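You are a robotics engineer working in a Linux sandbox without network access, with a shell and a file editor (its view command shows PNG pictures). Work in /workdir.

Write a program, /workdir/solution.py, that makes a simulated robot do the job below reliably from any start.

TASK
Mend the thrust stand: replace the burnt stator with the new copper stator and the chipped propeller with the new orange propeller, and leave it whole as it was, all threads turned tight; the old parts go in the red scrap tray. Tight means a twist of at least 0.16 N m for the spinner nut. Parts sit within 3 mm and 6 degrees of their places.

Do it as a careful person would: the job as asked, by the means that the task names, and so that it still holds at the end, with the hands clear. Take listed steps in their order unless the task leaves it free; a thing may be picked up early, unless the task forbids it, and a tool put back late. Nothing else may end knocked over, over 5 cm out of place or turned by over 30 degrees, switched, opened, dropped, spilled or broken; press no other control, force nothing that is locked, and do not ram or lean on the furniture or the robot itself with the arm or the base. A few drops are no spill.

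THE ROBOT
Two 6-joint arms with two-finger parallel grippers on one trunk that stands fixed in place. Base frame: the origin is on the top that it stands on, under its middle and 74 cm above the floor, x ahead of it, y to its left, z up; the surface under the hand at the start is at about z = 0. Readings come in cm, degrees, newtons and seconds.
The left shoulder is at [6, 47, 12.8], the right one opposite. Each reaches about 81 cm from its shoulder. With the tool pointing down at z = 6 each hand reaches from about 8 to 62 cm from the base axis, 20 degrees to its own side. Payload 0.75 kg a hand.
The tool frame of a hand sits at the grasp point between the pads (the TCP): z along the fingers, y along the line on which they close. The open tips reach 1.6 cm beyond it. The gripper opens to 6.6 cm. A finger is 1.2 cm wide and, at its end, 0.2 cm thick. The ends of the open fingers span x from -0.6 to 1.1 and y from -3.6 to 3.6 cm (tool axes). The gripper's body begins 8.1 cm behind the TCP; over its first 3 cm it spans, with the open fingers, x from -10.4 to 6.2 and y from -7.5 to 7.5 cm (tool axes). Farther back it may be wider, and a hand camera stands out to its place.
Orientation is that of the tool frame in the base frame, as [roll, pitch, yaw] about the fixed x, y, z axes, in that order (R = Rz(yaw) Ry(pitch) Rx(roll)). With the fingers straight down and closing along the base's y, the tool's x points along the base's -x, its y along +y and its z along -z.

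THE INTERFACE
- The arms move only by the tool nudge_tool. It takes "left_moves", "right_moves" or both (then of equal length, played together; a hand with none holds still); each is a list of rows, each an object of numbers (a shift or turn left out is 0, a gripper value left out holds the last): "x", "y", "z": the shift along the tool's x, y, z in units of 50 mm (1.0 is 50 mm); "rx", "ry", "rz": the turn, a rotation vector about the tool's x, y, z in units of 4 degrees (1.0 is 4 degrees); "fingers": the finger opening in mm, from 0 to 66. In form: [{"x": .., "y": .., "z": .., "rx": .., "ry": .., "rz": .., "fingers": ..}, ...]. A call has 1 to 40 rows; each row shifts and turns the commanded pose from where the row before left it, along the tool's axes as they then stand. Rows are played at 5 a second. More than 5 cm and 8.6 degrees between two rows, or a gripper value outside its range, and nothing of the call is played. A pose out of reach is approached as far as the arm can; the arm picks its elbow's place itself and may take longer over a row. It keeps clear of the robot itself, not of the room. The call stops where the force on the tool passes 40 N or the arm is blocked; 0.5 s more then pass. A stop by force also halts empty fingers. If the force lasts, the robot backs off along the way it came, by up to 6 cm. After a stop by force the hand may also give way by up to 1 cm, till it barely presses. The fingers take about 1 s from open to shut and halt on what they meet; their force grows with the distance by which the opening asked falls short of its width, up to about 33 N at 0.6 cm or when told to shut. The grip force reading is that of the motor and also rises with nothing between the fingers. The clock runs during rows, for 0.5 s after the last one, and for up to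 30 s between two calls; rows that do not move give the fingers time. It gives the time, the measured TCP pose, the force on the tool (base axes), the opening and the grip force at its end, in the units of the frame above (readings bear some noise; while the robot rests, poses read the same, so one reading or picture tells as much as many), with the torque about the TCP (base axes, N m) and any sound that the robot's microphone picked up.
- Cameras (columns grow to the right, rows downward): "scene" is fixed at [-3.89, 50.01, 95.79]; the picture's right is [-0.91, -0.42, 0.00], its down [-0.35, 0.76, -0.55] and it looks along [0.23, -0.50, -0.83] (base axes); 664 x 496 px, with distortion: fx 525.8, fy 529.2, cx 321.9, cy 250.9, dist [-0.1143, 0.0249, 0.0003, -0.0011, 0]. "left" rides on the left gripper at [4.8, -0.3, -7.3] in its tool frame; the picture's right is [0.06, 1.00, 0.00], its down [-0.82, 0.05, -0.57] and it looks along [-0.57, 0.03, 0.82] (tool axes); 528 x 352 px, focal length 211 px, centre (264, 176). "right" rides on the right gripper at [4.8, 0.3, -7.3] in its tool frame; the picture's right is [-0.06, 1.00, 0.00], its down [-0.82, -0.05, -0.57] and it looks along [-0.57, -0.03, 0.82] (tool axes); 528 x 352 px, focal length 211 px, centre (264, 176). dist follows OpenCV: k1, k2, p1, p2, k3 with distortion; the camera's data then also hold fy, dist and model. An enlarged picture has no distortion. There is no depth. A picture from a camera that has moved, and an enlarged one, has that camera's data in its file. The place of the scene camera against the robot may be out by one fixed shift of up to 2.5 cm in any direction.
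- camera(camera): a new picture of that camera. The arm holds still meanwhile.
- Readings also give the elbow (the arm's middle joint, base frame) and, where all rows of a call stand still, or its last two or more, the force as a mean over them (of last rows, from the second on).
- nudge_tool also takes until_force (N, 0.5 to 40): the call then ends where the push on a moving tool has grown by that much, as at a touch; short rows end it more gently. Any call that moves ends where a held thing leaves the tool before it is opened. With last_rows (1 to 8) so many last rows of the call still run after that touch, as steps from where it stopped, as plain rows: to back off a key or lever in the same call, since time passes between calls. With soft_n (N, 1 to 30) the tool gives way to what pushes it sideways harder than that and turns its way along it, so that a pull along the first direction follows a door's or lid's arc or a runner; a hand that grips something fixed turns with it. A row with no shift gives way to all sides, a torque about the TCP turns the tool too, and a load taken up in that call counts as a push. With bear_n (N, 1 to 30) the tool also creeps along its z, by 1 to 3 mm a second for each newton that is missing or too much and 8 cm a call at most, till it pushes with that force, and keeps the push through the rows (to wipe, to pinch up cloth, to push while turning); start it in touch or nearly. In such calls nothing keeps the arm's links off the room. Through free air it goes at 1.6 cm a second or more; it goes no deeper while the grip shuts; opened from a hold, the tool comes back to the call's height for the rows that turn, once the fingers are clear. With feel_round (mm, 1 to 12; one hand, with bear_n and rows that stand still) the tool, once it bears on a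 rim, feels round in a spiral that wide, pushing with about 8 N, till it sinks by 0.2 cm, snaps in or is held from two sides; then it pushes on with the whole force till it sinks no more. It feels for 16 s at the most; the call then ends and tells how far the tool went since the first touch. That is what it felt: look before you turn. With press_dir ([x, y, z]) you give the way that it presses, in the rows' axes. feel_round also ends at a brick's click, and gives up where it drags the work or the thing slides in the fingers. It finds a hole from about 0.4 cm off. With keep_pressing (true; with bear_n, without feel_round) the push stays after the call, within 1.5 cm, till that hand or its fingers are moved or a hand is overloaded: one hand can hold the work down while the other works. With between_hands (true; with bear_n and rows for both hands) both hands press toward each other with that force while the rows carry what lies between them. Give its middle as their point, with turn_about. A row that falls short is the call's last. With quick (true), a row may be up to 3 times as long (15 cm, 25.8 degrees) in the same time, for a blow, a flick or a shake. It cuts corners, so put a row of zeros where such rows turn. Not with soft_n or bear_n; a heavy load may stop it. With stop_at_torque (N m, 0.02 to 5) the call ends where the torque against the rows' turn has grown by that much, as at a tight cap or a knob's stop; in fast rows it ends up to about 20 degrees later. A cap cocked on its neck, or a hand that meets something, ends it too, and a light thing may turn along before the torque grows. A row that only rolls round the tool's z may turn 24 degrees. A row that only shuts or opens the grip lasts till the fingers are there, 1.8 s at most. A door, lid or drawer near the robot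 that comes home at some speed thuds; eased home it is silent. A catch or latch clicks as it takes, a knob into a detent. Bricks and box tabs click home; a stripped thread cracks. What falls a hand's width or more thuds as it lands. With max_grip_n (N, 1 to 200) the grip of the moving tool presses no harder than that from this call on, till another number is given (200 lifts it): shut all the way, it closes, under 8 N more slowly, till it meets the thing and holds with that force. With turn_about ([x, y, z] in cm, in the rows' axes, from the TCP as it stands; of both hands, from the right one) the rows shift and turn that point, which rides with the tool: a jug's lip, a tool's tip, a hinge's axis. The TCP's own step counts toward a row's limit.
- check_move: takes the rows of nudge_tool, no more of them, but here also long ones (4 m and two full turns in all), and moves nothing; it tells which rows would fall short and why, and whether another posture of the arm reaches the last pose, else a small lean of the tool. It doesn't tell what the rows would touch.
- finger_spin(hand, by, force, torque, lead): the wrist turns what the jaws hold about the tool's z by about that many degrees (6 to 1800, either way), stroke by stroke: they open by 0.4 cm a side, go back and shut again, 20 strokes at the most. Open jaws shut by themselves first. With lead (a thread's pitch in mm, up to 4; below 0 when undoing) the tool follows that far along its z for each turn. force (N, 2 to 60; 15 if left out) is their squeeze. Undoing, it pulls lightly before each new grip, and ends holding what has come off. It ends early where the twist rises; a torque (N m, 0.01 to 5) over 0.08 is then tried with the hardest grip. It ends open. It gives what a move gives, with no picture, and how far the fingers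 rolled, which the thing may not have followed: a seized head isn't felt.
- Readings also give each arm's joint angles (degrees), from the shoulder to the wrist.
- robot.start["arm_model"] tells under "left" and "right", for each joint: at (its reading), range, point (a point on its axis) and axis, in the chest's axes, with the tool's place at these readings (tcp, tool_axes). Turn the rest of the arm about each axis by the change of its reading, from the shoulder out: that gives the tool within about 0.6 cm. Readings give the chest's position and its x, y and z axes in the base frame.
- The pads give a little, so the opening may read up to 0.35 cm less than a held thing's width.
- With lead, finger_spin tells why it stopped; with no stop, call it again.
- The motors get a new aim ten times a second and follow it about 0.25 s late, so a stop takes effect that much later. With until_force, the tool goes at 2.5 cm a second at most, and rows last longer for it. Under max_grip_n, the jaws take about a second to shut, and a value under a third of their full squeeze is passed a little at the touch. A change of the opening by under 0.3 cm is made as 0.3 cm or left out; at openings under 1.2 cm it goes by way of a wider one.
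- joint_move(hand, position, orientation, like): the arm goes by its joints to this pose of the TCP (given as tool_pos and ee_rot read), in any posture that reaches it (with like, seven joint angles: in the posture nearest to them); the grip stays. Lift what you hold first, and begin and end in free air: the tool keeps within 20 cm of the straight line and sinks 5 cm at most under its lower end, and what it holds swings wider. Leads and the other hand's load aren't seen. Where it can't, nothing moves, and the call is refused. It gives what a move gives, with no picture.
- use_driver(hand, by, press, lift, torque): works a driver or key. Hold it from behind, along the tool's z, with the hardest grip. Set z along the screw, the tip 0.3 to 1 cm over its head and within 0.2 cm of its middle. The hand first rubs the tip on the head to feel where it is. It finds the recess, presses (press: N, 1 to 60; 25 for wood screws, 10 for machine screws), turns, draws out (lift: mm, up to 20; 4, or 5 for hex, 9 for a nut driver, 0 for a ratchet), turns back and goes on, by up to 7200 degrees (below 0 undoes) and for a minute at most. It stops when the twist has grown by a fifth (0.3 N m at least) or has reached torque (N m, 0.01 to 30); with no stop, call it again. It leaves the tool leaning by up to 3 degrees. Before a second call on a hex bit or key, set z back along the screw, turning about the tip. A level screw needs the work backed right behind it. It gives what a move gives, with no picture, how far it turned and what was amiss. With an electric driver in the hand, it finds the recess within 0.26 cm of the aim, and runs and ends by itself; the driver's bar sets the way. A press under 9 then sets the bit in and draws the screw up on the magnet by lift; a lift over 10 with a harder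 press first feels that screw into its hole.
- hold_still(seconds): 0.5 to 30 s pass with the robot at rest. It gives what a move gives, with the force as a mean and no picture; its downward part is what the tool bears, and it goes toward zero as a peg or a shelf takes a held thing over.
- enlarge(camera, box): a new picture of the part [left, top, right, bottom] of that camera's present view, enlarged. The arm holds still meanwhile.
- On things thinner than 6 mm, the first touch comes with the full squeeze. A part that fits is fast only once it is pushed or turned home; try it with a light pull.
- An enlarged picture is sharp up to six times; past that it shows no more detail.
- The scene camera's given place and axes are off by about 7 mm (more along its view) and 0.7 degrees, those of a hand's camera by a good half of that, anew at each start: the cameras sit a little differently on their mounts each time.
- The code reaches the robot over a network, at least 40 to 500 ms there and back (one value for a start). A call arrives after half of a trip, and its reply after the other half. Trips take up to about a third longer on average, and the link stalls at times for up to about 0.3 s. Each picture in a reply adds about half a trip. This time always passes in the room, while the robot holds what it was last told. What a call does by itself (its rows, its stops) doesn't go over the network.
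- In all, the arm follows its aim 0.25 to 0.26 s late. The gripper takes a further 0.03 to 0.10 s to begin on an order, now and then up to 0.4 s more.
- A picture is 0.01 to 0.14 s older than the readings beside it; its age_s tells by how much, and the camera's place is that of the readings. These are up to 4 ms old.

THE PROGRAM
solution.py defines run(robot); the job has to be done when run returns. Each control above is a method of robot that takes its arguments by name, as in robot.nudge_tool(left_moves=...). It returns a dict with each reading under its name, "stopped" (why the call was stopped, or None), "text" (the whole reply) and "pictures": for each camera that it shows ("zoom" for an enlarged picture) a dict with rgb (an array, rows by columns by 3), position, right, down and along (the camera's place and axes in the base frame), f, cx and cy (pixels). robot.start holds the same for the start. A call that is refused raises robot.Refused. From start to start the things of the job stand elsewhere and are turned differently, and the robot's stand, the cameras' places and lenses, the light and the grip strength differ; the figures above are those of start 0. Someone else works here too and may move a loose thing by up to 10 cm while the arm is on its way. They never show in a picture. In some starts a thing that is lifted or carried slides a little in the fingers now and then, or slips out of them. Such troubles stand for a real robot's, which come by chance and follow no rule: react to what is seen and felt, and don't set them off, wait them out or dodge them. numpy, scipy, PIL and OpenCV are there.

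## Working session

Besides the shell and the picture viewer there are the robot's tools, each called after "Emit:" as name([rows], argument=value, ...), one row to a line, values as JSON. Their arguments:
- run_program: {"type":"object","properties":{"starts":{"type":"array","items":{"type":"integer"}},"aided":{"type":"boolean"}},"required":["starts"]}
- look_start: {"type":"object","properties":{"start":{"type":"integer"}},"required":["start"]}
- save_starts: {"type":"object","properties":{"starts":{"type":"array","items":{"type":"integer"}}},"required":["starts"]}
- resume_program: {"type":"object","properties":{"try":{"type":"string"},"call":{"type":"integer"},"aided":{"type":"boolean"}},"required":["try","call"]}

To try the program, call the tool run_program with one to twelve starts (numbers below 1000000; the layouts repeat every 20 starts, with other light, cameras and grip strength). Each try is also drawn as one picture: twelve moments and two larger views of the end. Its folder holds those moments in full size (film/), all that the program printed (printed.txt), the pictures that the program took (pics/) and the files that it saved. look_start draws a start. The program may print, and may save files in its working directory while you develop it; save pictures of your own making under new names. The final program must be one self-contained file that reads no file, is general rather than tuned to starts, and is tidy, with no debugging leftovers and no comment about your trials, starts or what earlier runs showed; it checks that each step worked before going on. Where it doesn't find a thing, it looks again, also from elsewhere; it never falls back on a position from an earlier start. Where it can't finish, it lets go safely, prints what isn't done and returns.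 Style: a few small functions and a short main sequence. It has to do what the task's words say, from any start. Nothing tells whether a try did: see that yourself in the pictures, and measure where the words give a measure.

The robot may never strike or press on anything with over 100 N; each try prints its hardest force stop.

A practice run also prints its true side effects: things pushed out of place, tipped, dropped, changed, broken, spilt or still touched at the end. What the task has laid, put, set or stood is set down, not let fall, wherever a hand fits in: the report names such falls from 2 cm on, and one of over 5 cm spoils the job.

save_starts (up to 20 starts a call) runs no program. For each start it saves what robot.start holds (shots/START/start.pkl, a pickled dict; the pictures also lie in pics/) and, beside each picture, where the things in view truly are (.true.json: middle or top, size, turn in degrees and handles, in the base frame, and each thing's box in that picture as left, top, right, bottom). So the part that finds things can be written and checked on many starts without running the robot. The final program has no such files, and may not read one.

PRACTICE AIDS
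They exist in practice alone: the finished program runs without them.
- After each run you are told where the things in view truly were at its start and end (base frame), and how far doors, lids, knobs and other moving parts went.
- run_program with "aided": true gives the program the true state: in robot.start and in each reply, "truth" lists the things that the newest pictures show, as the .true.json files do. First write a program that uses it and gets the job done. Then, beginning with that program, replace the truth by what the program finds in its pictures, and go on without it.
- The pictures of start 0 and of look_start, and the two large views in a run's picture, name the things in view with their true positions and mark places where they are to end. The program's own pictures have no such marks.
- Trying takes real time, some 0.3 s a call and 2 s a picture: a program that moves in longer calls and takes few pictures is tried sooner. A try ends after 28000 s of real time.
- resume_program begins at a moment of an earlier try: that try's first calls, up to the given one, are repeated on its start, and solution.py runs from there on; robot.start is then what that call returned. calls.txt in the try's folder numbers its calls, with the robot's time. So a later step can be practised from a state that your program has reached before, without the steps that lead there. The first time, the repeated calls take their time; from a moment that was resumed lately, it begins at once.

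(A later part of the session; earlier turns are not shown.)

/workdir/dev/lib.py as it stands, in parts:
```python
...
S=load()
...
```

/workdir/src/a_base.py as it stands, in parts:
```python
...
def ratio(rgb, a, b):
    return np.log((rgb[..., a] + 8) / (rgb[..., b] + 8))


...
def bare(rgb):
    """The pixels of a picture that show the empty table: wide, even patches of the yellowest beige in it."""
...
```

```bash
cd /workdir; cat src/c_bench.py
```

```text
# ---------------------------------------------------------------- the bench

CELL = 0.5
GRID = np.dstack(np.meshgrid(np.arange(-30, 72, CELL), np.arange(-72, 72, CELL), indexing="ij"))
SCAN_LINES = (25, 18, 31)  # how far to its own side each hand passes over the table
LEANS = (0, 10, -10, 20, -20, 30, -30, 40)
VIEWPOINTS = [(0, 0, 28), (60, 20, 24), (120, 0, 22), (0, 30, 24), (-60, 20, 24), (-120, 0, 22), (0, -12, 22), (0, 0, 20)]


def mosaic(views, z, mask=lambda view: view.table):
    """The cells of the map, taken to lie at height z, that fall in a mask of any of the views; by default, the bare table."""
    cells = np.dstack([GRID, np.full(GRID.shape[:2], z)])
    return np.any([view.shows(mask(view), cells) for view in views], axis=0)


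def morph(mask, operation, cells):
    return cv2.morphologyEx(mask.astype(np.uint8), operation, np.ones((cells, cells))) > 0


def depth_in(mask):
    return CELL * cv2.distanceTransform(mask.astype(np.uint8), cv2.DIST_L2, 5)


def covered(pose, half, cells=GRID):
    """The cells of the map under a rectangle."""
    return (abs((cells - pose[:2, 3]) @ pose[:2, :2]) < half[:2]).all(-1)


def matches(views, colour, z, half, taken=False):
    """Yields (score, pose) for discs or rectangles that hold much of a colour and have bare ground round them, best first."""
    coloured = mosaic(views, z, lambda view: colour(view.rgb) & ~morph(view.table, cv2.MORPH_DILATE, 3))
    ground = mosaic(views, z, lambda view: view.table | morph((red(view.rgb) | blue(view.rgb)) & ~colour(view.rgb), cv2.MORPH_OPEN, 5))
    votes = np.where(ground | taken, -1.0, coloured)
    disc, cells, scores = half[0] == half[1], GRID[:81, :81] - GRID[40, 40], []
    yaws = [0] if disc else range(-90, 90, 2)
    for yaw in yaws:
        core, wide = (norm(cells, axis=-1) < h[0] if disc else covered(turned(yaw), h, cells) for h in (half + 0.1, half + 2.2))
        scores.append(cv2.filter2D(votes, -1, core / core.sum() - 0.5 * (wide ^ core) / (wide ^ core).sum()))
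    best, turn = np.max(scores, axis=0), np.argmax(scores, axis=0)
    while best.max() > 0.4:
        cell = np.unravel_index(best.argmax(), best.shape)
        pose = frame((*GRID[cell], 0), (0, 0, yaws[turn[cell]]))
        yield best[cell], pose
        best[covered(pose, half + 2)] = 0


def best_match(groups, colour, half):
    """The pose of the plate or the tray in the group of views that shows it best, or None."""
    found = [next(matches(views, colour, half[2], half), (0, None)) for views in groups]
    score, pose = max(found, key=lambda match: match[0])
    return pose if score > 0.6 else None


def clearance(T, gap, balls):
    """How far the hand at a pose stays from obstacles, which are given as balls (x, y, z, radius)."""
    x, y, z = carry(inv(T), balls[:, :3]).T
    up, wide = TIP[2] - z, np.clip(TIP[2] - z, 0, 9)
    fingers = [x - 0.8 - 0.25 * wide, -0.2 - 0.37 * wide - x, abs(y) - gap / 2 - 0.2 - 0.44 * wide, -up]
    body = [x - 7, -10.4 - x, abs(y) - 7.5, 7.5 - up]
    return (norm(np.maximum([fingers, body], 0), axis=1).min(0) - balls[:, 3]).min()


class Bench:
    """What is known of the table and of the things on it, and the arm that is at work."""

    def __init__(self, robot):
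        self.arms = [Arm(robot, "left"), Arm(robot, "right")]
        self.arm = self.stand = self.tray = self.blocked = None
        self.places = {}
        self.tried = Counter()  # how often each grasp has been chosen in the present step
        self.seen = {}  # the stand's pose as each arm has last seen it from close by

    def use(self, arm):
        for other in self.arms:
            if other is not arm:
                other.park()
        self.arm = arm
        return arm

    def nearest(self, pose):
        return min(self.arms, key=lambda arm: norm(arm.shoulder - pose[:3, 3]))

    def seat(self, part):
        return self.stand @ frame((0, 0, part.seat), (0, 0, 90 if part.blade else 0))

    def on_shaft(self, pose):
        return apart(pose, self.stand) < 1.0 and pose[2, 3] > 6

    def as_seen(self, pose):
        """A pose on the stand, shifted by what the arm at work has seen of the shaft."""
        return self.seen[self.arm] @ inv(self.stand) @ pose

    # the first look round

    def scan(self, arm, side):
        """Views of an arm's half of the table, from high up."""
        views = []
        for x, lean in ((41, 0), (30, 0), (19, 0), (8, 0), (-3, 0), (-3, -20)):
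            arm.travel(arm.gate(tool_at((x, side * arm.sign, 30), 0, lean)))
            if arm.fingers_seen < 0.93 and not arm.plate_views:
                arm.find_fingers()
            views.append(arm.look())
        arm.park()
        return views

    def calibrate(self, arm, loose):
        """Looks at the stand's plate from all round, to learn the arm's errors."""
        out = heading(self.stand[:3, 3] - arm.shoulder)
        for turn, lean, distance in VIEWPOINTS * 2:
            if len(arm.plate_views) == len(VIEWPOINTS):
                break
            with suppress(Stuck):
                arm.travel(arm.gate(tool_at(self.stand[:3, 3], out + turn, lean) @ frame((0, 0, -distance))))
            known = len(arm.plate_views) > 0
            view = arm.look(carry(self.stand, PLATE * list(product((-1, 1), repeat=3))), 1.5 if known else 6)
            seen = None if known else best_match([[view]], blue, PLATE)
            self.stand = arm.calibrate(view, self.stand if seen is None else seen, self.stand, loose)
        if len(arm.plate_views) < 5:
            raise Failed("the %s hand does not see the stand well enough" % arm.side)

    def explore(self):
        """Finds the stand, the tray and the new parts, and maps what else is in the way."""
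        for side in SCAN_LINES:
            scans = {arm: self.scan(arm, side) for arm in self.arms}
            self.stand, self.tray = best_match(scans.values(), blue, PLATE), best_match(scans.values(), red, TRAY)
            if self.stand is not None and self.tray is not None:
                break
        else:
            raise Failed("the stand or the tray is not to be seen")
        first, views = self.nearest(self.stand), sum(scans.values(), [])
        for arm in sorted(self.arms, key=lambda arm: arm is not first):
            self.calibrate(self.use(arm), arm is first)
            self.seen[arm] = self.stand
            for view in scans[arm]:
                view.pose = arm.camera_at(view.q)
        self.blocked = morph(~mosaic(views, 0), cv2.MORPH_OPEN, 3)
        for arm in self.arms:
            edge = np.percentile(arm.sign * GRID[~self.blocked][:, 1], 99.5)
            arm.elbow_room = max(arm.elbow_room, edge - abs(arm.shoulder[1]) - 7)
        self.find_tray(views)
        self.places = {part: self.seat(part) for part in (NUT, WASHER, OLD_PROP, HUB, BELL, OLD_STATOR)}
        for part in (NEW_PROP, NEW_STATOR):
            self.find(part, views)
            self.blocked &= ~covered(self.places[part], part.half + 1.5)

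    def find_tray(self, views):
        tray = best_match([views], red, TRAY)
        self.tray = self.tray if tray is None else tray

    # looking for a part

    def taken(self, but):
        """The cells of the map under all parts but one."""
        return np.any([covered(pose, part.half + 0.5) for part, pose in self.places.items() if part is not but], axis=0)

    def heights(self):
        """A guess at how high the things on the map are: the wider the higher, but for the plate and the tray."""
        low = covered(self.stand, PLATE + 2) | covered(self.tray, TRAY + 2)
        return np.where(low, 3.0, np.minimum(1 + 3 * depth_in(self.blocked), 30))

    def sightings(self, part, views, near=None):
        """Poses at which the views show something like a part that is no other thing, likeliest first."""
        taken = self.taken(part) | (depth_in(self.heights() < 16) < 6.5) | (covered(self.tray, TRAY + 0.5) & (part.colour is red))
        found = islice(matches(views, part.colour, part.height / 2, part.half, taken), 12)
        return [pose for _, pose in sorted(found, key=lambda match: 0.3 * (near is not None and apart(match[1], near) > 12) - match[0])]

    def inspect(self, part, pose, span, depth=0.7, tilt=0.0, least=0.35):
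        """Where a close look finds a part near a pose, or None."""
        view = self.arm.look_at(part, pose, span + 0.5)
        pose = view.recognise(part, pose, span, depth, tilt, least)
        if pose is not None and part.marks and not (part.blade and self.arm.part):
            view = self.arm.look(part.spine(pose), 2) if part.blade else view
            pose = pose @ turned(view.twist(part, pose))
        return pose

    def overlook(self, part, pose):
        """Takes the camera over a part, with its blades across the picture."""
        out = heading(pose[:3, 3] - self.arm.shoulder)
        yaw = out + ((heading(pose[:3, 0]) - out) % 180 - 90 if part.blade else 0)
        self.arm.travel(self.arm.gate(tool_at((*pose[:2, 3], CRUISE), yaw)))

    def confirm(self, part, guess):
        """Looks from above whether a part is near a guess or has just left it, and if so notes its place."""
        arm = self.use(self.nearest(guess))
        arm.fingers(6.6)
        for _ in range(2):
            self.overlook(part, guess)
            pose = self.inspect(part, guess, 1.6)
            if pose is not None:
                self.places[part] = pose
                return True
            last, guess = guess, next(iter(self.sightings(part, [arm.look()], guess)), guess)
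            if not 1 < apart(last, guess) < 12:
                break
        return False

    def confirm_on_shaft(self, part):
        """Looks whether a part sits on the shaft, at its seat or on a ledge, and if so notes its place."""
        for z in (part.seat, *part.ledges):
            place = raised(self.seat(part), z - part.seat)
            pose = self.inspect(part, self.as_seen(place), 0.5, 0.5, least=0.25)
            if pose is not None and apart(pose, self.as_seen(place)) < 0.35:
                self.places[part] = place @ turned(heading(pose[:3, 0]) - heading(place[:3, 0]))
                return True
        return False

    def find(self, part, views):
        """Finds a part in these views, or else in new ones of the whole table."""
        for side in (*SCAN_LINES, None):
            if any(self.confirm(part, guess) for guess in self.sightings(part, views, self.places.get(part))[:5]):
                return
            if side:
                views = sum((self.scan(self.use(arm), side) for arm in self.arms), [])
                self.blocked &= ~mosaic(views, 0)
        raise Failed("the %s is not to be found" % part.name)

    def find_again(self, part):
        """Finds a part that has left its place, looking first where the hand is."""
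        arm, views = self.arm, []
        *tips, height = carry(arm.pose(), TIP)
        at_shaft = norm(tips - self.stand[:2, 3]) < 6
        arm.fingers(part.width + 1.6)
        arm.move(raised(arm.pose(), max(0, (SHAFT_TOP + 2 if at_shaft else 5) - height)), 1.0)
        if at_shaft:
            self.overlook(part, self.seat(part))
            if self.confirm_on_shaft(part):
                return
        self.places[part] = frame((*tips, 0))
        arm.fingers(6.6)
        for lean in (-18, 0, 18):
            arm.travel(arm.gate(tool_at((*tips, 26), heading(tips - arm.shoulder[:2]), lean)))
            views.append(arm.look())
        self.find(part, views)

    def sight_shaft(self, top=None):
        """Notes where the arm at work sees the shaft, along with the part on top of the stack; tells whether it does."""
        rims = SHAFT_RIMS + [(r, z + self.places[top][2, 3], arc) for r, z, arc in top.rims] if top else SHAFT_RIMS
        view = self.arm.look(carry(self.stand, rim_outline(rims, np.ones(3))[0]), 1.0)
        stand, score = view.locate(lambda eye: rim_outline(rims, eye), self.stand, 0.6, 0.5)
        sure = score > (0.3 if top else 0.45)
        if sure:
            self.seen[self.arm] = stand
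        return sure

    # choosing places and grasps

    def free_spot(self, part):
        """A place on the table for a part: roomy, near the stand and well within reach."""
        taken = self.blocked | covered(self.stand, PLATE + [0, 1.5, 0]) | covered(self.tray, TRAY) | self.taken(part)
        cost = np.maximum(0, 7 + part.blade - depth_in(~taken)) ** 2 + 0.1 * norm(GRID - self.stand[:2, 3], axis=-1)
        cost += np.maximum(0, 17 - norm(GRID[:, :, None] - POLE[:12, :2], axis=-1).min(-1))
        carrier = self.arm if self.arm.part else self.nearest(self.places[part])
        for arm, farthest in ((self.nearest(self.stand), 49), (carrier, 54)):
            distance = norm(GRID - arm.shoulder[:2], axis=-1)
            cost += abs(distance - np.clip(distance, 25, farthest))
        return frame((*GRID[np.unravel_index(cost.argmin(), cost.shape)], 0))

    def tray_spot(self, part):
        side = 1 if self.tray[:3, 0] @ (self.stand - self.tray)[:3, 3] > 0 else -1
        return self.tray @ frame(((3 if part.blade else -2.5) * side, 0, TRAY_FLOOR), (0, 0, 90))

    def still_free(self, spot):
        """Looks from above whether something has been moved onto a spot, or the tray away from under it."""
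        view = self.arm.look()
        if spot[2, 3] > 0:
            gone = mosaic([view], TRAY[2]) & covered(self.tray, TRAY - 1.5)
            if gone.any():
                self.find_tray([view])
            return not gone.any()
        clear_of_fingers = np.arange(len(view.rgb))[:, None] < len(view.rgb) / 4
        taken = mosaic([view], 0, lambda view: ~view.table & clear_of_fingers) & covered(spot, np.array([4, 4]))
        taken = morph(taken, cv2.MORPH_OPEN, 3)
        self.blocked |= taken
        return not taken.any()

    def obstacles(self, but):
        """All that a hand must keep clear of but one part, as balls (x, y, z, radius)."""
        heights = self.heights()
        balls = [np.dstack([GRID, heights, 0 * heights])[::2, ::2][self.blocked[::2, ::2]], np.c_[POLE, np.full(len(POLE), 2.3)]]
        for part, pose in self.places.items():
            spine = part.spine(pose) - [0, 0, part.width / 4]
            if part is not but and self.on_shaft(pose) and self.on_shaft(self.places[but]):
                spine = spine[norm(spine[:, :2] - pose[:2, 3], axis=1) > 1.5] - [0, 0, 1]
            if part is not but:
                balls.append(np.c_[spine, np.full(len(spine), part.width / 2 + 0.2)])
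        return np.vstack(balls)

    def strain(self, arm, part, pose, grasp, balls):
        """How awkward it is to have the hand on a part at a pose: joints near their ends, things or the arm's foot close by."""
        T, out = pose @ grasp, unit((pose[:3, 3] - arm.shoulder) * [1, 1, 0])
        above = frame(out * (part is not NUT) + [0, 0, SHAFT_TOP + 0.8 - pose[2, 3]] if self.on_shaft(pose) else (0, 0, part.height + 2))
        joints = [arm.reach(T), arm.reach(above @ T)]
        if any(q is None for q in joints):
            return np.inf
        cramped = max(0, 15 - np.minimum(joints - LOW, HIGH - joints).min())
        tight = max(0, 2.5 - clearance(T, part.width + 1.6, balls))
        inward = max(0, 19.5 - 4 * max(0, -T[:3, 0] @ out) ** 4 - norm((carry(T, (0, 0, -7.5)) - arm.shoulder)[:2]))
        return 0.15 * cramped + tight ** 2 + inward ** 2 + 0.01 * norm(pose[:3, 3] - arm.shoulder)

    def best_turn(self, arm, part, goal, grasp, balls):
        """The least strain at a goal, and the goal turned for that as far as the part's looks allow."""
        step = 360 // part.fold if part.blade or (part.fold and self.on_shaft(goal)) else 30
        goals = [goal @ turned(turn) for turn in range(0, 360, step)]
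        strains = [self.strain(arm, part, pose, grasp, balls) + 0.2 * (pose is not goals[0]) for pose in goals]
        return min(strains), goals[np.argmin(strains)]

    def plan(self, part, goal, arms):
        """The best arm and grasp (in the part's frame) to take a part to a goal; None if there is none."""
        balls, least, best = self.obstacles(part), np.inf, None
        for lean, arm, yaw in product(LEANS[:1] if part.domed else LEANS, arms, range(0, 360, 180 if part.blade else 30)):
            tips = (0, 0, part.grip + 0.54 * np.sin(np.radians(abs(lean))))
            grasp = tool_at(tips, yaw, lean) @ frame((0.15 * part.domed, 0, 0))
            cost = 0.08 * abs(lean) + 0.15 * max(0, lean - 20) + 0.5 * self.tried[lean, arm, yaw] ** 2
            cost += self.strain(arm, part, self.places[part], grasp, balls)
            if cost < least:
                cost += self.best_turn(arm, part, goal, grasp, balls)[0]
            if cost < least:
                least, best, chosen = cost, (arm, grasp), (lean, arm, yaw)
        self.tried.update([chosen] if best else [])
        return best
```

```bash
cd /workdir; cat src/d_job.py
```

```text
# ---------------------------------------------------------------- the job

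STROKE = 150  # the wrist turns the nut between this angle and its opposite
TWIST = 0.2  # N m at which it stops tightening; the stop comes a little later, so the nut ends tighter
TRIES = [(0, 0, 0)] * 2 + [(0.13 * np.cos(a), 0.13 * np.sin(a), 0) for a in np.radians([0, 120, 240, 60, 180, 300])]


class Job(Bench):
    """The handling of the parts."""

    tight_at = np.inf  # the height at which the nut was seen when it was tight

    # taking a part

    def approach(self, part, grasp):
        """Brings the open fingers round a part, looking on the way whether it is still there."""
        arm, pose = self.arm, self.places[part]
        arm.fingers(part.width + 1.6)
        if self.on_shaft(pose):
            arm.travel(raised(pose @ grasp, SHAFT_TOP + 0.3 - pose[2, 3]))
            self.sight_shaft(part)
            pose = self.as_seen(pose)
        else:
            for height, span in ((part.height + 1.5, 1.2), (0.6, 0.5)):
                arm.travel(raised(pose @ grasp, height))
                pose = self.inspect(part, pose, span)
                if pose is None:
                    raise Lost("the %s has been moved" % part.name)
        arm.settle(pose @ grasp)
        arm.held = inv(arm.pose()) @ pose

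    def check_hold(self):
        """Looks how the part sits in the fingers; tells whether it could be made out."""
        for span in (0.7, 1.4):
            pose = self.inspect(self.arm.part, self.arm.load(), span, 0.9, 3.0)
            if pose is not None:
                self.arm.held = inv(self.arm.pose()) @ pose
                return True
        return False

    def lift(self):
        pose = self.arm.load()
        self.arm.move(raised(self.arm.pose(), SHAFT_TOP + 0.8 - pose[2, 3] if self.on_shaft(pose) else 2.0), 0.5, free=False)
        self.check_hold()

    def pick(self, part, spot):
        """Takes a part in a way that suits the spot where it is to go; tells whether there is such a way."""
        if part is NUT and self.on_shaft(self.places[NUT]):
            self.unscrew()
        else:
            plan = self.plan(part, spot(part), [self.nearest(self.stand)] if part is NUT and spot == self.seat else self.arms)
            if plan is None:
                return False
            self.use(plan[0])
            self.approach(part, plan[1])
            self.arm.shut_on(part)
        self.lift()
        return True

    # putting it down

    def turned_goal(self, goal):
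        arm = self.arm
        return self.best_turn(arm, arm.part, goal, inv(arm.held), self.obstacles(arm.part))[1]

    def let_go(self, pose):
        arm, part = self.arm, self.arm.part
        arm.fingers(part.width + 1.6)
        self.places[part] = pose
        arm.move(raised(arm.pose(), SHAFT_TOP + 0.3 - pose[2, 3] if self.on_shaft(pose) else part.height + 1.5), 1.0)

    def set_down(self, spot):
        """Sets the held part down on the table or in the tray, and checks that it lies there."""
        arm, part = self.arm, self.arm.part
        for _ in range(3):
            goal = self.turned_goal(spot(part))
            arm.travel(arm.gate(goal @ inv(arm.held) @ frame((-3, 0, 0))))
            if self.still_free(goal):
                break
        else:
            goal = self.turned_goal(spot(part))
        arm.travel(raised(goal, 4) @ inv(arm.held))
        self.check_hold()
        arm.settle(raised(goal, 0.05) @ inv(arm.held), 0.2, 0.5)
        self.let_go(goal)
        pose = self.inspect(part, goal, 1.2)
        if pose is None:
            raise Lost("the %s does not lie where it was put" % part.name)
        self.places[part] = frame(pose[:3, 3] - goal[:3, 3]) @ goal
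        return True

    # putting it on the shaft

    def over_shaft(self, goal):
        """Measures the held part against the shaft's tip and brings it right over that."""
        arm, high = self.arm, raised(goal, SHAFT_TOP + 0.8 - goal[2, 3])
        T = high @ inv(arm.held)
        inward = T[:3, 1] * np.sign(T[:3, 1] @ (arm.shoulder - T[:3, 3]))
        aside = inward * (arm.part.width / 2 + 0.9) - unit(T[:3, 0] * [1, 1, 0])
        for share in (1.0, 1.3, 1.6):
            with suppress(Stuck):
                arm.travel(frame(share * aside) @ high @ inv(arm.held))
            if self.check_hold() and self.sight_shaft():
                break
        arm.move(self.as_seen(high) @ inv(arm.held), 0.7)

    def enter(self, goal, z, offset):
        """Lowers the held part onto an end that it meets with its foot at z; tells whether it has gone over that."""
        arm, z = self.arm, z + (self.as_seen(goal) - goal)[2, 3]
        goal = frame(offset) @ self.as_seen(goal)
        arm.settle(raised(goal, z + 0.35 - goal[2, 3]) @ inv(arm.held), 0.25, 0.06)
        arm.dip(z - 1.2 - arm.load()[2, 3], free=False)
        return arm.load()[2, 3] < z - 0.6

    def run_down(self, goal):
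        """Takes the held part over the shaft's tip and ledges and down to its seat; tells whether it has got there."""
        arm, part = self.arm, self.arm.part
        if not all(any(self.enter(goal, z, offset) for offset in TRIES) for z in (SHAFT_TOP - part.hollow, *part.ledges)):
            return False
        for height, step in ((0.4, 0.4), (-0.2, 0.1)):
            if not arm.move(raised(self.as_seen(goal), height) @ inv(arm.held), step, free=False):
                break
        return (arm.load() - self.as_seen(goal))[2, 3] < 0.9

    def slide_on(self, spot):
        """Slides the held part down the shaft to its seat; tells whether it sits there, and turned as it should."""
        part = self.arm.part
        for _ in range(3):
            goal = self.turned_goal(spot(part))
            self.over_shaft(goal)
            if self.run_down(goal):
                break
            self.lift()
        else:
            return not self.set_down(self.free_spot)
        self.let_go(goal)
        if not self.confirm_on_shaft(part):
            raise Lost("the %s has not stayed on the shaft" % part.name)
        place = self.places[part]
        return abs(place - goal)[2, 3] < 0.1 and (not part.blade or abs(place[:3, 0] @ goal[:3, 1]) < np.sin(np.radians(3)))

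    # the nut

    def nut_grasp(self, pose, angle):
        """The tool's pose for the nut at a pose, with the wrist at an angle."""
        yaw = heading(pose[:3, 3] - self.arm.shoulder) - angle
        return tool_at(pose[:3, 3] + [0, 0, NUT.grip], yaw) @ frame((0.15, 0, 0))

    def grip_nut(self, guess, angle):
        """Takes a new grip on the nut on its thread, with the wrist at an angle; returns the nut's pose as seen."""
        arm = self.arm
        arm.fingers(NUT.width + 1.4)
        arm.roll(angle)
        pose = self.inspect(NUT, guess, 0.6, 0.6)
        pose = guess if pose is None else pose
        arm.settle(self.nut_grasp(pose, angle), 0.25, 0.1)
        arm.held = inv(arm.pose()) @ pose
        arm.shut_on(NUT)
        return pose

    def comes_off(self):
        """Tries the nut with a light pull."""
        start = self.arm.pose()
        self.arm.dip(1.2, free=False)
        if (self.arm.pose() - start)[2, 3] > 0.6:
            return True
        self.arm.move(start, 0.5, free=False)
        return False

    def unscrew(self):
        """Turns the nut back, stroke by stroke, till it is free in the fingers."""
        arm, pose = self.use(self.nearest(self.stand)), self.places[NUT]
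        arm.fingers(NUT.width + 1.4)
        arm.travel(raised(self.nut_grasp(pose, STROKE), NUT.height + 0.6))
        arm.move(raised(self.nut_grasp(pose, STROKE), 0.6), 1.0)
        for stroke in range(16):
            pose = self.grip_nut(pose, STROKE)
            self.tight_at = min(self.tight_at, pose[2, 3])
            arm.roll(-STROKE, 20 if stroke else 12)
            if self.places[NUT][2, 3] + stroke * PITCH * STROKE / 180 > THREAD_TOP - 0.3 and self.comes_off():
                return
        raise Failed("the spinner nut does not come off")

    def start_thread(self, spot):
        """Sets the held nut on the shaft and turns it till its thread holds; tells whether it does."""
        arm, top = self.arm, raised(spot(NUT), THREAD_TOP - NUT.seat)
        for offset in TRIES[1:5]:
            goal = top @ turned(heading((self.nut_grasp(top, -STROKE) @ arm.held)[:3, 0]) - heading(top[:3, 0]))
            self.over_shaft(goal)
            self.enter(goal, SHAFT_TOP, offset)
            arm.roll(STROKE, 12, stop_at_torque=TWIST)
            if not self.comes_off():
                self.places[NUT] = top
                return True
        return not self.set_down(self.free_spot)

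    def screw_on(self, spot):
        """Runs the held nut down till the twist stops two strokes running; tells whether it is then at its old height."""
        if not self.start_thread(spot):
            return False
        arm, pose, stops = self.arm, self.as_seen(self.places[NUT]), 0
        for _ in range(20):
            pose = self.grip_nut(pose, -STROKE)
            left = pose[2, 3] - self.tight_at
            angle, pace = (30, 4) if stops else (195, 5) if left < 0.2 else (2 * STROKE, 20)
            arm.roll(angle - STROKE, pace, stop_at_torque=TWIST)
            stops = stops + 1 if "torque" in (arm.reply["stopped"] or "") else 0
            if stops == 2:
                arm.fingers(NUT.width + 1.4)
                arm.move(raised(arm.pose(), NUT.height + 0.6), 1.0)
                return left < 0.25
        raise Failed("the spinner nut does not get tight")

    # whole steps

    def bring(self, part, spot, put):
        """Takes a part to its spot and puts it there, anew for as long as something goes wrong or it does not sit well."""
        self.tried.clear()
        lost = False
        for _ in range(10):
            try:
                if lost:
                    self.find_again(part)
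                lost = False
                self.unload()
                if self.pick(part, spot):
                    if put(spot):
                        return
                elif spot != self.free_spot:
                    self.put_aside(part)
            except (Lost, Stuck) as trouble:
                print("Trying again:", trouble)
                lost = lost or isinstance(trouble, Lost)
        raise Failed("the %s cannot be brought to its place" % part.name)

    def put_aside(self, part):
        self.bring(part, self.free_spot, self.set_down)

    def scrap(self, part):
        self.bring(part, self.tray_spot, self.set_down)

    def mount(self, part):
        self.bring(part, self.seat, self.screw_on if part is NUT else self.slide_on)

    def unload(self):
        """Lets go safely of whatever is held."""
        arm = self.arm
        if arm and arm.part and self.on_shaft(arm.load()) and arm.load()[2, 3] < SHAFT_TOP - arm.part.hollow:
            self.let_go(arm.load())
        elif arm and arm.part:
            self.set_down(self.free_spot)

    def withdraw(self):
        self.unload()
        for arm in self.arms:
            arm.park()


STEPS = [("put_aside", NUT), ("put_aside", WASHER), ("scrap", OLD_PROP), ("put_aside", HUB), ("put_aside", BELL), ("scrap", OLD_STATOR),
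         ("mount", NEW_STATOR), ("mount", BELL), ("mount", HUB), ("mount", NEW_PROP), ("mount", WASHER), ("mount", NUT)]


def run(robot):
    job, steps = Job(robot), list(STEPS)
    try:
        job.explore()
        while steps:
            getattr(job, steps[0][0])(steps[0][1])
            steps.pop(0)
        print("The thrust stand is mended.")
    except (Failed, robot.Refused) as trouble:
        print("Stopped:", trouble)
        print("Not done:", "; ".join("%s the %s" % (action.replace("_", " "), part.name) for action, part in steps))
    try:
        job.withdraw()
    except (Failed, robot.Refused) as trouble:
        print("The hands could not be taken away:", trouble)
```

```bash
cd /workdir; cat dev/o.sh dev/replay.py dev/lib.py dev/debug.py dev/wrap.py dev/mk.sh; ls runs/019_start133 runs/019_start133/pics | head -80; cat runs/019_start133/out.txt | tail -40
```

```text
#!/bin/bash
# o.sh RUN FROM TO [width]
awk -v a=$2 -v b=$3 '$1>=a && $1<=b' /workdir/runs/$1/out.txt | sed 's/  */ /g; s/\[ /[/g; s/ t0.0>/>/g' | cut -c1-${4:-170}
"""replay(run, upto) -> (globals, job): replays a run's own solution.py on its log; job.allviews lists the views"""
import pickle,os,sys,io,contextlib,numpy as np
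class Stop(BaseException): pass
def replay(run,upto=10**9,patch=None):
    d='/workdir/runs/'+run; log=pickle.load(open(d+'/log.pkl','rb')); os.makedirs('/tmp/rp',exist_ok=True); cwd=os.getcwd(); os.chdir('/tmp/rp')
    import types; m=types.ModuleType('x'); sys.modules['x']=m; g=m.__dict__; exec(open(d+'/solution.py').read(),g)
    class R:
        Refused=RuntimeError
        def __getattr__(s,n): raise Stop()
    L=g['_Log'](R(),log[:upto+1]); g['LOG']=L; V={}; look=g['Arm'].look; J=[]
    def look2(s,*a,**k):
        v=look(s,*a,**k); v.side=s.side; v.truth=dict(L.truth); v.lens=s.lens; V[len(L.log)-1]=v; return v
    g['Arm'].look=look2; init=g['Job'].__init__
    def init2(s,*a): J.append(s); init(s,*a)
    g['Job'].__init__=init2
    if patch: patch(g)
    with contextlib.redirect_stdout(io.StringIO()):
        try: g['_run'](L)
        except (Exception,Stop) as e: pass
    os.chdir(cwd); J[0].allviews=V; return g,J[0]
import pickle,glob,sys,types,numpy as np
sys.path.insert(0,'/workdir/dev')
from mont import mont
np.set_printoptions(suppress=True,linewidth=200,precision=2)
def load():
    m=types.ModuleType('s'); sys.modules['s']=m
    exec(''.join(open(f).read() for f in sorted(glob.glob('/workdir/src/*.py'))),m.__dict__); return m
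S=load()
PARTS={p.name:p for p in (S.NUT,S.WASHER,S.OLD_PROP,S.HUB,S.BELL,S.OLD_STATOR,S.NEW_PROP,S.NEW_STATOR)}
def view(d):
    v=S.View.__new__(S.View); v.__dict__.update(d); v.rgb=d['rgb'].astype(np.float32); return v
def rec(run): return pickle.load(open('/tmp/rec_%s.pkl'%run,'rb'))
RUNS=sorted(f[9:-4] for f in glob.glob('/tmp/rec_*.pkl'))


# ---- dev debug ----
import time as _t, functools as _f
OUT = open('out.txt', 'w')
_depth = [0]; _ARMS = {}
def say(*a): print('%4d %s' % (len(LOG.log) - 1, '  ' * _depth[0]), *a, file=OUT, flush=True)
def _foot(part):
    t = LOG.truth.get(part.name)
    return None if t is None else np.array(t['centre']) - [0, 0, part.height / 2]
def _tr(part):
    t = LOG.truth.get(part.name)
    return '-' if t is None else '%s yaw %s tilt %s' % (_foot(part), t.get('yaw'), t.get('tilt'))
def _fmt(x):
    if isinstance(x, Part): return x.name
    if isinstance(x, Arm): return x.side
    if isinstance(x, View): return 'view'
    if isinstance(x, np.ndarray) and x.shape == (4, 4):
        z = x[:3, 2]; s = 1 if z[2] > 0 else -1
        return '<%s %.1f t%.1f>' % (x[:3, 3], heading(s * x[:3, 0]), np.degrees(np.arccos(min(1, abs(z[2])))))
    if isinstance(x, (tuple, list)): return '(%s)' % ', '.join(map(_fmt, x)) if len(x) < 5 else '[%d]' % len(x)
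    if isinstance(x, float): return '%.3f' % x
    if callable(x): return getattr(x, '__name__', 'f')
    return str(x)
def _trace(cls, name, before=False, extra=None):
    if not hasattr(cls, name): return
    fn = getattr(cls, name)
    @_f.wraps(fn)
    def w(self, *a, **k):
        if before: say('>', name, *map(_fmt, a), 't=%s' % LOG.log[-1][2].get('time_s', '')); _depth[0] += 1
        try: r = fn(self, *a, **k)
        except Exception as e:
            say('!', name, repr(e)); raise
        finally: _depth[0] -= before
        if not before or r is not None: say(name, *([] if before else map(_fmt, a)), '->', _fmt(r), extra(self, r, *a) if extra else '')
        return r
    setattr(cls, name, w)
for _n in ('explore', 'unscrew', 'put_aside', 'scrap', 'mount', 'screw_on', 'set_down', 'slide_on', 'find', 'find_again', 'start_thread', 'withdraw'): _trace(Job, _n, True)
_state = lambda arm: 'at %s gap %.2f F %s M %s' % (_fmt(arm.pose() @ frame(TIP)), arm.gap, arm.reply[arm.side + '_force'], arm.reply[arm.side + '_moment'][2])
_trace(Bench, 'inspect', extra=lambda s, r, part, *a: 'score %.2f truth %s' % (_last[0], _tr(part)))
_trace(Bench, 'sight_shaft', extra=lambda s, r, *a: 'score %.2f d %s' % (_last[0], (s.seen[s.arm] - s.stand)[:3, 3]))
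_trace(Bench, 'find_tray', extra=lambda s, r, *a: '%s truth %s %s' % (_fmt(s.tray), LOG.truth.get('red scrap tray', {}).get('centre'), LOG.truth.get('red scrap tray', {}).get('yaw')))
for _n in ('plan', 'sightings', 'free_spot', 'still_free', 'confirm_on_shaft'): _trace(Bench, _n)
_trace(Bench, 'calibrate', extra=lambda s, r, arm, *a: '%s views %d err %s' % (_fmt(s.stand), len(arm.plate_views), arm.error))
_trace(Job, 'enter', extra=lambda s, r, goal, z, o: 'depth %s F %s' % ((s.arm.load() - s.as_seen(raised(goal, z - goal[2, 3])))[:3, 3], s.arm.reply[s.arm.side + '_force'][2]))
_trace(Job, 'comes_off', extra=lambda s, r: _state(s.arm))
_trace(Arm, 'find_fingers', extra=lambda s, r: '%.2f %s' % (s.fingers_seen, (inv(s.mount) @ s.lens)[:3, 3])); _trace(Job, 'run_down', extra=lambda s, r, g: '%s' % (s.arm.load() - s.as_seen(g))[:3, 3]); _trace(Arm, 'shut_on', extra=lambda s, r, p: _state(s)); _trace(Arm, 'roll', extra=lambda s, r, *a: 'q6 %.1f %s' % (s.q[5], _state(s)))
_trace(Arm, 'settle', extra=lambda s, r, T, *a: 'miss %s tilt %.1f F %s' % ((s.pose() @ frame(TIP) - T @ frame(TIP))[:3, 3], angle_between(s.pose(), T), s.reply[s.side + '_force']))
_last = [0]; _locate = View.locate
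def _loc(self, *a, **k):
    r = _locate(self, *a, **k); _last[0] = r[1]; return r
View.locate = _loc


# ---- dev wrapper ----
import pickle as _pickle, time as _time, traceback as _tb, sys as _sys, zlib as _zlib
np.set_printoptions(suppress=True, linewidth=220, precision=2, floatmode='fixed', sign=' ')
class _Log:
    def __init__(s, robot, past=()):
        s._r = robot; s.Refused = robot.Refused; s.past = list(past); s.start = past[0][2] if past else robot.start
        s.log = [('start', {}, s.start)]; s.truth = {}; s.note(s.start)
    def note(s, r):
        for t in r.get('truth') or []:
            if 'centre' in t: s.truth[t['name']] = t
    def __getattr__(s, name):
        def call(**k):
            r = s.past[len(s.log)][2] if len(s.log) < len(s.past) else getattr(s._r, name)(**k)
            s.log.append((name, k, r)); s.note(r)
            if r.get('stopped'): print('   [call %d %s stopped: %s]' % (len(s.log) - 1, name, r['stopped']))
            if 'sound' in r: print('   [call %d sound: %s]' % (len(s.log) - 1, r['sound']))
            return r
        return call
_run = run
def run(robot):
    past = ()
    if globals().get('RESUME'): past = _pickle.load(open('/workdir/runs/%s/log.pkl' % RESUME[0], 'rb'))[:RESUME[1] + 1]
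    L = _Log(robot, past); globals()['LOG'] = L
    try: _run(L)
    except Exception: _tb.print_exc(file=_sys.stdout)
    finally: _pickle.dump(L.log, open('log.pkl', 'wb'))
#!/bin/bash
cd /workdir; dev/build.sh src/a_base.py src/b_arm.py src/c_bench.py src/d_job.py dev/debug.py "$@"; python3 -c "import runpy; runpy.run_path('solution.py')"
runs/019_start133:
calls.txt
film
film.png
log.pkl
out.txt
pics
printed.txt
solution.py

runs/019_start133/pics:
000_left.json
000_left.png
000_right.json
000_right.png
000_scene.json
000_scene.png
003_zoom.json
003_zoom.png
004_zoom.json
004_zoom.png
007_left.json
007_left.png
009_left.json
009_left.png
011_left.json
011_left.png
014_left.json
014_left.png
016_left.json
016_left.png
018_left.json
018_left.png
025_zoom.json
025_zoom.png
026_zoom.json
026_zoom.png
028_right.json
028_right.png
032_zoom.json
032_zoom.png
033_zoom.json
033_zoom.png
035_right.json
035_right.png
037_right.json
037_right.png
040_right.json
040_right.png
042_right.json
042_right.png
044_right.json
044_right.png
050_zoom.json
050_zoom.png
052_zoom.json
052_zoom.png
055_zoom.json
055_zoom.png
058_zoom.json
058_zoom.png
060_zoom.json
060_zoom.png
063_zoom.json
063_zoom.png
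066_zoom.json
066_zoom.png
068_zoom.json
068_zoom.png
070_zoom.json
070_zoom.png
074_zoom.json
074_zoom.png
077_zoom.json
077_zoom.png
079_zoom.json
079_zoom.png
082_zoom.json
082_zoom.png
084_zoom.json
   0  > explore t=0.0
   5    find_fingers -> None 1.00 [-0.25 -0.05  0.15]
  23    find_fingers -> None 0.92 [ 0.17 -0.24 -0.06]
  29    find_fingers -> None 0.99 [ 0.17 -0.23 -0.07]
  58    calibrate left True -> None <[ 35.70   2.08   0.00] 0.2 t0.0> views 8 err [-0.00  0.29  0.22 -1.01 -1.66 -0.99  0.00 -0.00 -0.13  0.01  0.28 -0.30  0.34 -0.29 -0.15]
  91    ! calibrate Failed('the right hand does not see the stand well enough')
  91    ! explore Failed('the right hand does not see the stand well enough')
  91  > withdraw t=
```

```bash
cd /workdir; cat dev/mont.py; ls runs/019_start133/pics/*.png | tail -22; python3 - <<'E'
import sys; sys.path.insert(0,'dev')
import glob,cv2,numpy as np
fs=sorted(glob.glob('runs/019_start133/pics/*.png'))
fs=[f for f in fs if int(f.split('/')[-1][:3])>=59]
ims=[]
for f in fs:
    im=cv2.resize(cv2.imread(f),(396,264)); cv2.putText(im,f.split('/')[-1][:3],(5,20),0,0.7,(0,0,255),2); ims.append(im)
while len(ims)%4: ims.append(0*ims[0])
cv2.imwrite('/tmp/m.png',np.vstack([np.hstack(ims[i:i+4]) for i in range(0,len(ims),4)]))
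E
```

```text
import sys,pickle,numpy as np
from PIL import Image, ImageDraw
def mont(ims,out='/tmp/m.png',cols=3,labels=None,scale=1.0,rot=False):
    ims=[Image.fromarray(np.ascontiguousarray(i[::-1,::-1] if rot else i)) if isinstance(i,np.ndarray) else i for i in ims]
    w,h=int(max(i.width for i in ims)*scale),int(max(i.height for i in ims)*scale)
    M=Image.new('RGB',(w*min(cols,len(ims)),h*((len(ims)+cols-1)//cols)))
    for n,i in enumerate(ims):
        i=i.resize((int(i.width*scale),int(i.height*scale)),Image.LANCZOS) if scale!=1 else i.copy()
        if labels: ImageDraw.Draw(i).text((4,4),str(labels[n]),fill=(255,255,0))
        M.paste(i,((n%cols)*w,(n//cols)*h))
    M.save(out)
def pics(path):
    L=pickle.load(open(path,'rb'))
    return [(i,c,p,e[2]) for i,e in enumerate(L) for c,p in e[2].get('pictures',{}).items()]
runs/019_start133/pics/058_zoom.png
runs/019_start133/pics/060_zoom.png
runs/019_start133/pics/063_zoom.png
runs/019_start133/pics/066_zoom.png
runs/019_start133/pics/068_zoom.png
runs/019_start133/pics/070_zoom.png
runs/019_start133/pics/074_zoom.png
runs/019_start133/pics/077_zoom.png
runs/019_start133/pics/079_zoom.png
runs/019_start133/pics/082_zoom.png
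runs/019_start133/pics/084_zoom.png
runs/019_start133/pics/087_zoom.png
runs/019_start133/pics/089_zoom.png
runs/019_start133/pics/092_zoom.png
runs/019_start133/pics/094_zoom.png
runs/019_start133/pics/096_zoom.png
runs/019_start133/pics/099_zoom.png
runs/019_start133/pics/101_zoom.png
runs/019_start133/pics/104_zoom.png
runs/019_start133/pics/106_zoom.png
runs/019_start133/pics/109_zoom.png
runs/019_start133/pics/111_zoom.png
```

View /tmp/m.png

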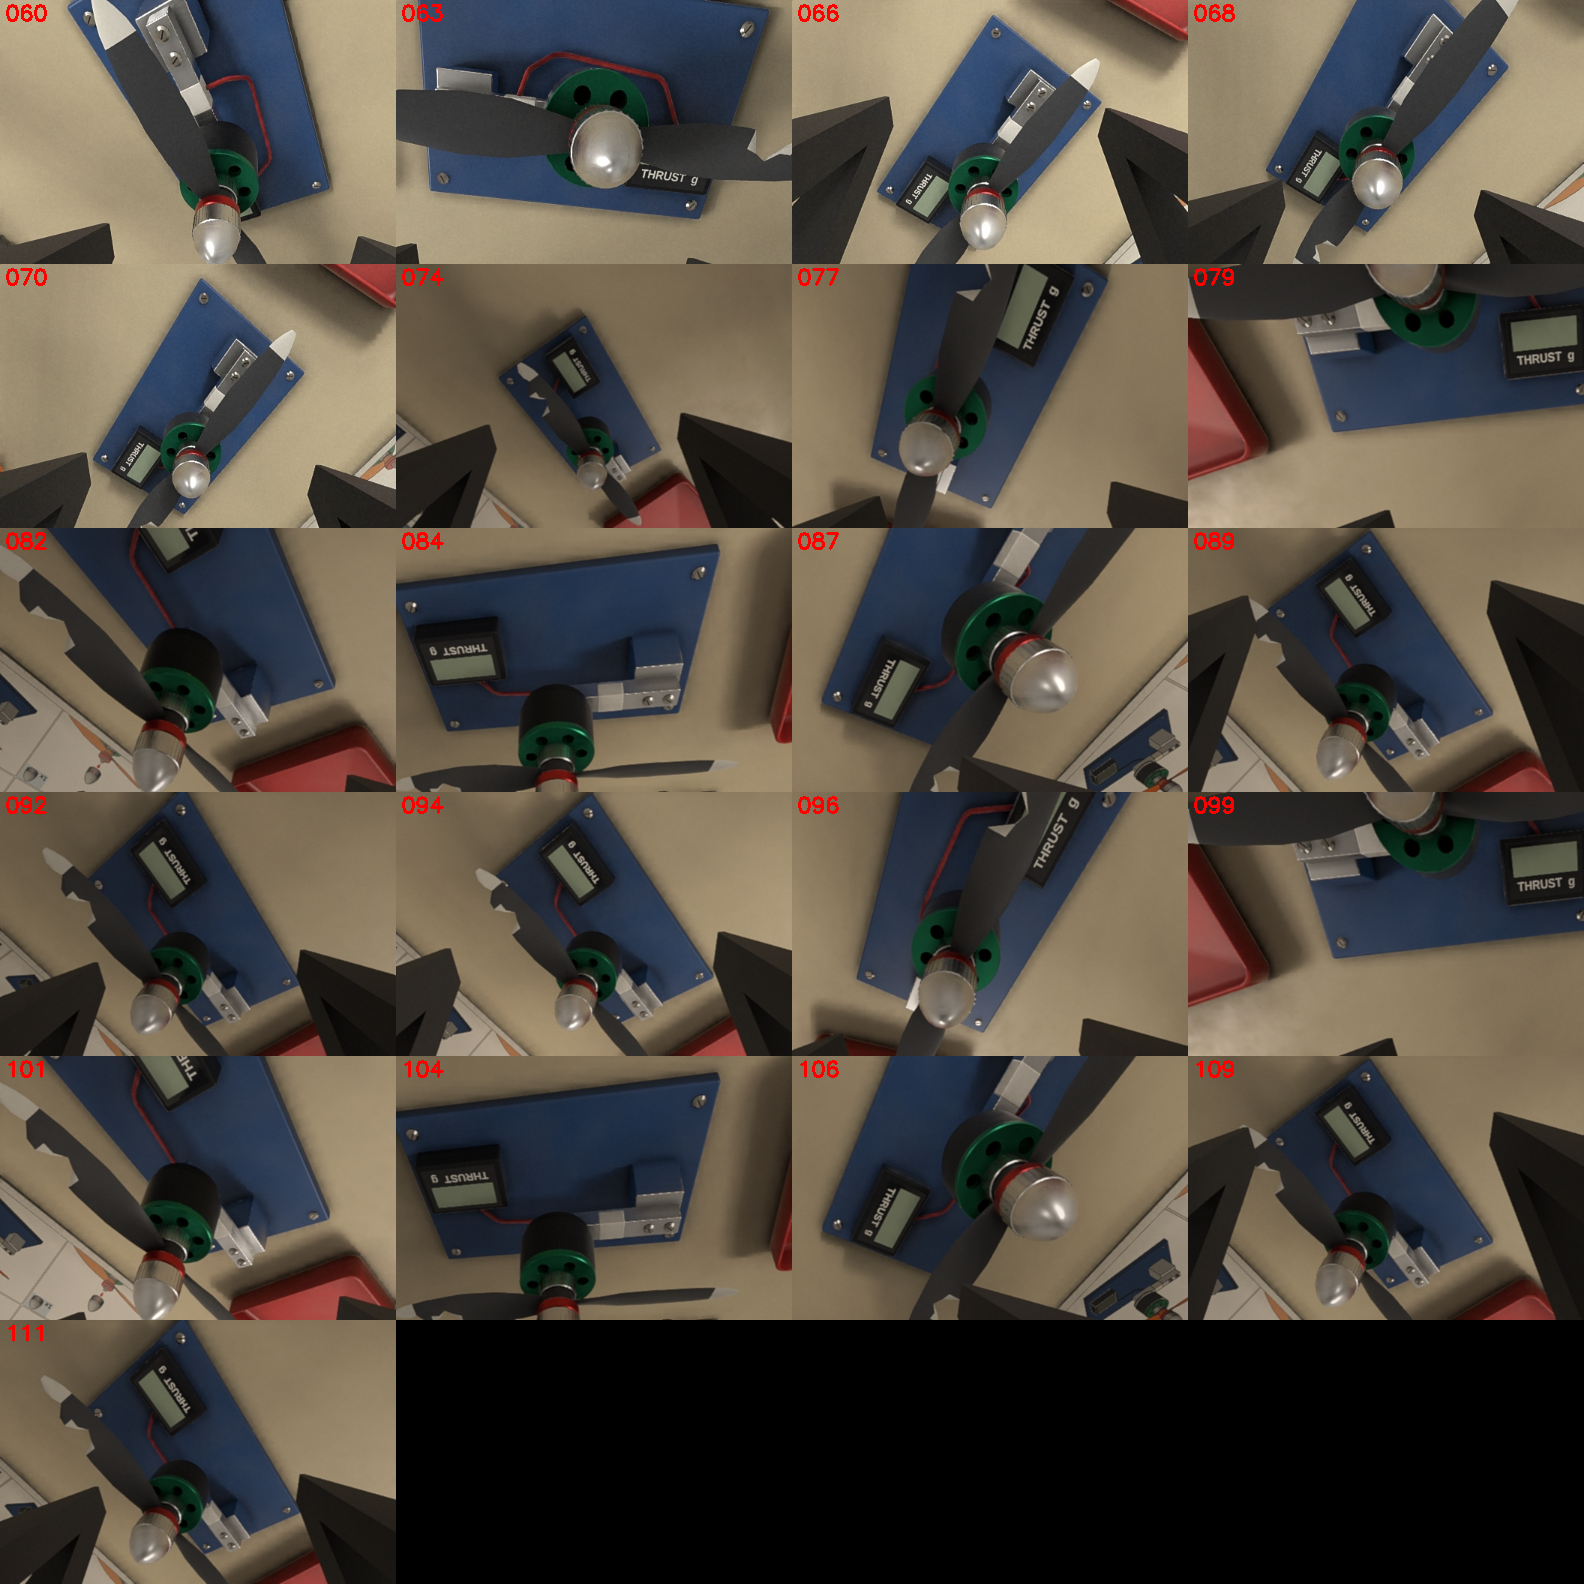

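```bash
cd /workdir; python3 - <<'E'
import sys; sys.path.insert(0,'dev')
from lib import *
import cv2
for f,pts in (('074',[(100,60),(330,60),(560,130),(200,110)]),('084',[(60,330),(300,100),(460,200)]),('066',[(100,60),(250,60)])):
    im=cv2.imread('runs/019_start133/pics/%s_zoom.png'%f)[...,::-1].astype(np.float32); print(im.shape)
    h,w=im.shape[:2]
    for x,y in pts:
        p=im[int(y*h/352):int(y*h/352)+6,int(min(x,520)*w/528):int(min(x,520)*w/528)+6].mean((0,1)); print(f,x,y,p,S.ratio(p,0,1).round(2),S.ratio(p,1,2).round(2))
# table tints over all starts
import glob
R=[]
for f in sorted(glob.glob('runs/*/pics/000_[lr]*.png'))+sorted(glob.glob('shots/*/pics/000_[lr]*.png')):
    im=cv2.imread(f)[...,::-1].astype(np.float32); m=S.bare(im)
    if m.sum()>500:
        p=np.median(im[m],0); R.append((S.ratio(p,0,1),S.ratio(p,1,2),p.max(),m.mean()))
    else: print('none',f)
R=np.array(R); R=np.unique(R.round(3),axis=0); print(len(R)); print(np.percentile(R,[0,1,5,25,50,75,95,99,100],axis=0))
E
ls shots | wc -l
```

```text
(352, 528, 3)
074 100 60 [92.89 80.25 61.86] 0.13 0.23
074 330 60 [121.56 106.33  81.78] 0.12 0.24
074 560 130 [125.44 110.22  86.11] 0.12 0.23
074 200 110 [14.69 18.56 25.64] -0.16 -0.24
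(352, 528, 3)
084 60 330 [45.5  42.92 40.81] 0.05 0.04
084 300 100 [35.42 53.06 78.56] -0.34 -0.35
084 460 200 [81.44 69.42 52.97] 0.14 0.24
(352, 528, 3)
066 100 60 [180.25 164.11 132.25] 0.09 0.2
066 250 60 [ 55.08  80.64 119.22] -0.34 -0.36
102
[[ -0.01   0.09 128.     0.16]
 [ -0.01   0.09 131.04   0.16]
 [  0.01   0.1  139.     0.18]
 [  0.04   0.14 155.25   0.27]
 [  0.06   0.16 172.     0.31]
 [  0.08   0.18 188.     0.33]
 [  0.12   0.24 203.95   0.36]
 [  0.13   0.25 211.97   0.38]
 [  0.16   0.25 214.     0.39]]
20
```

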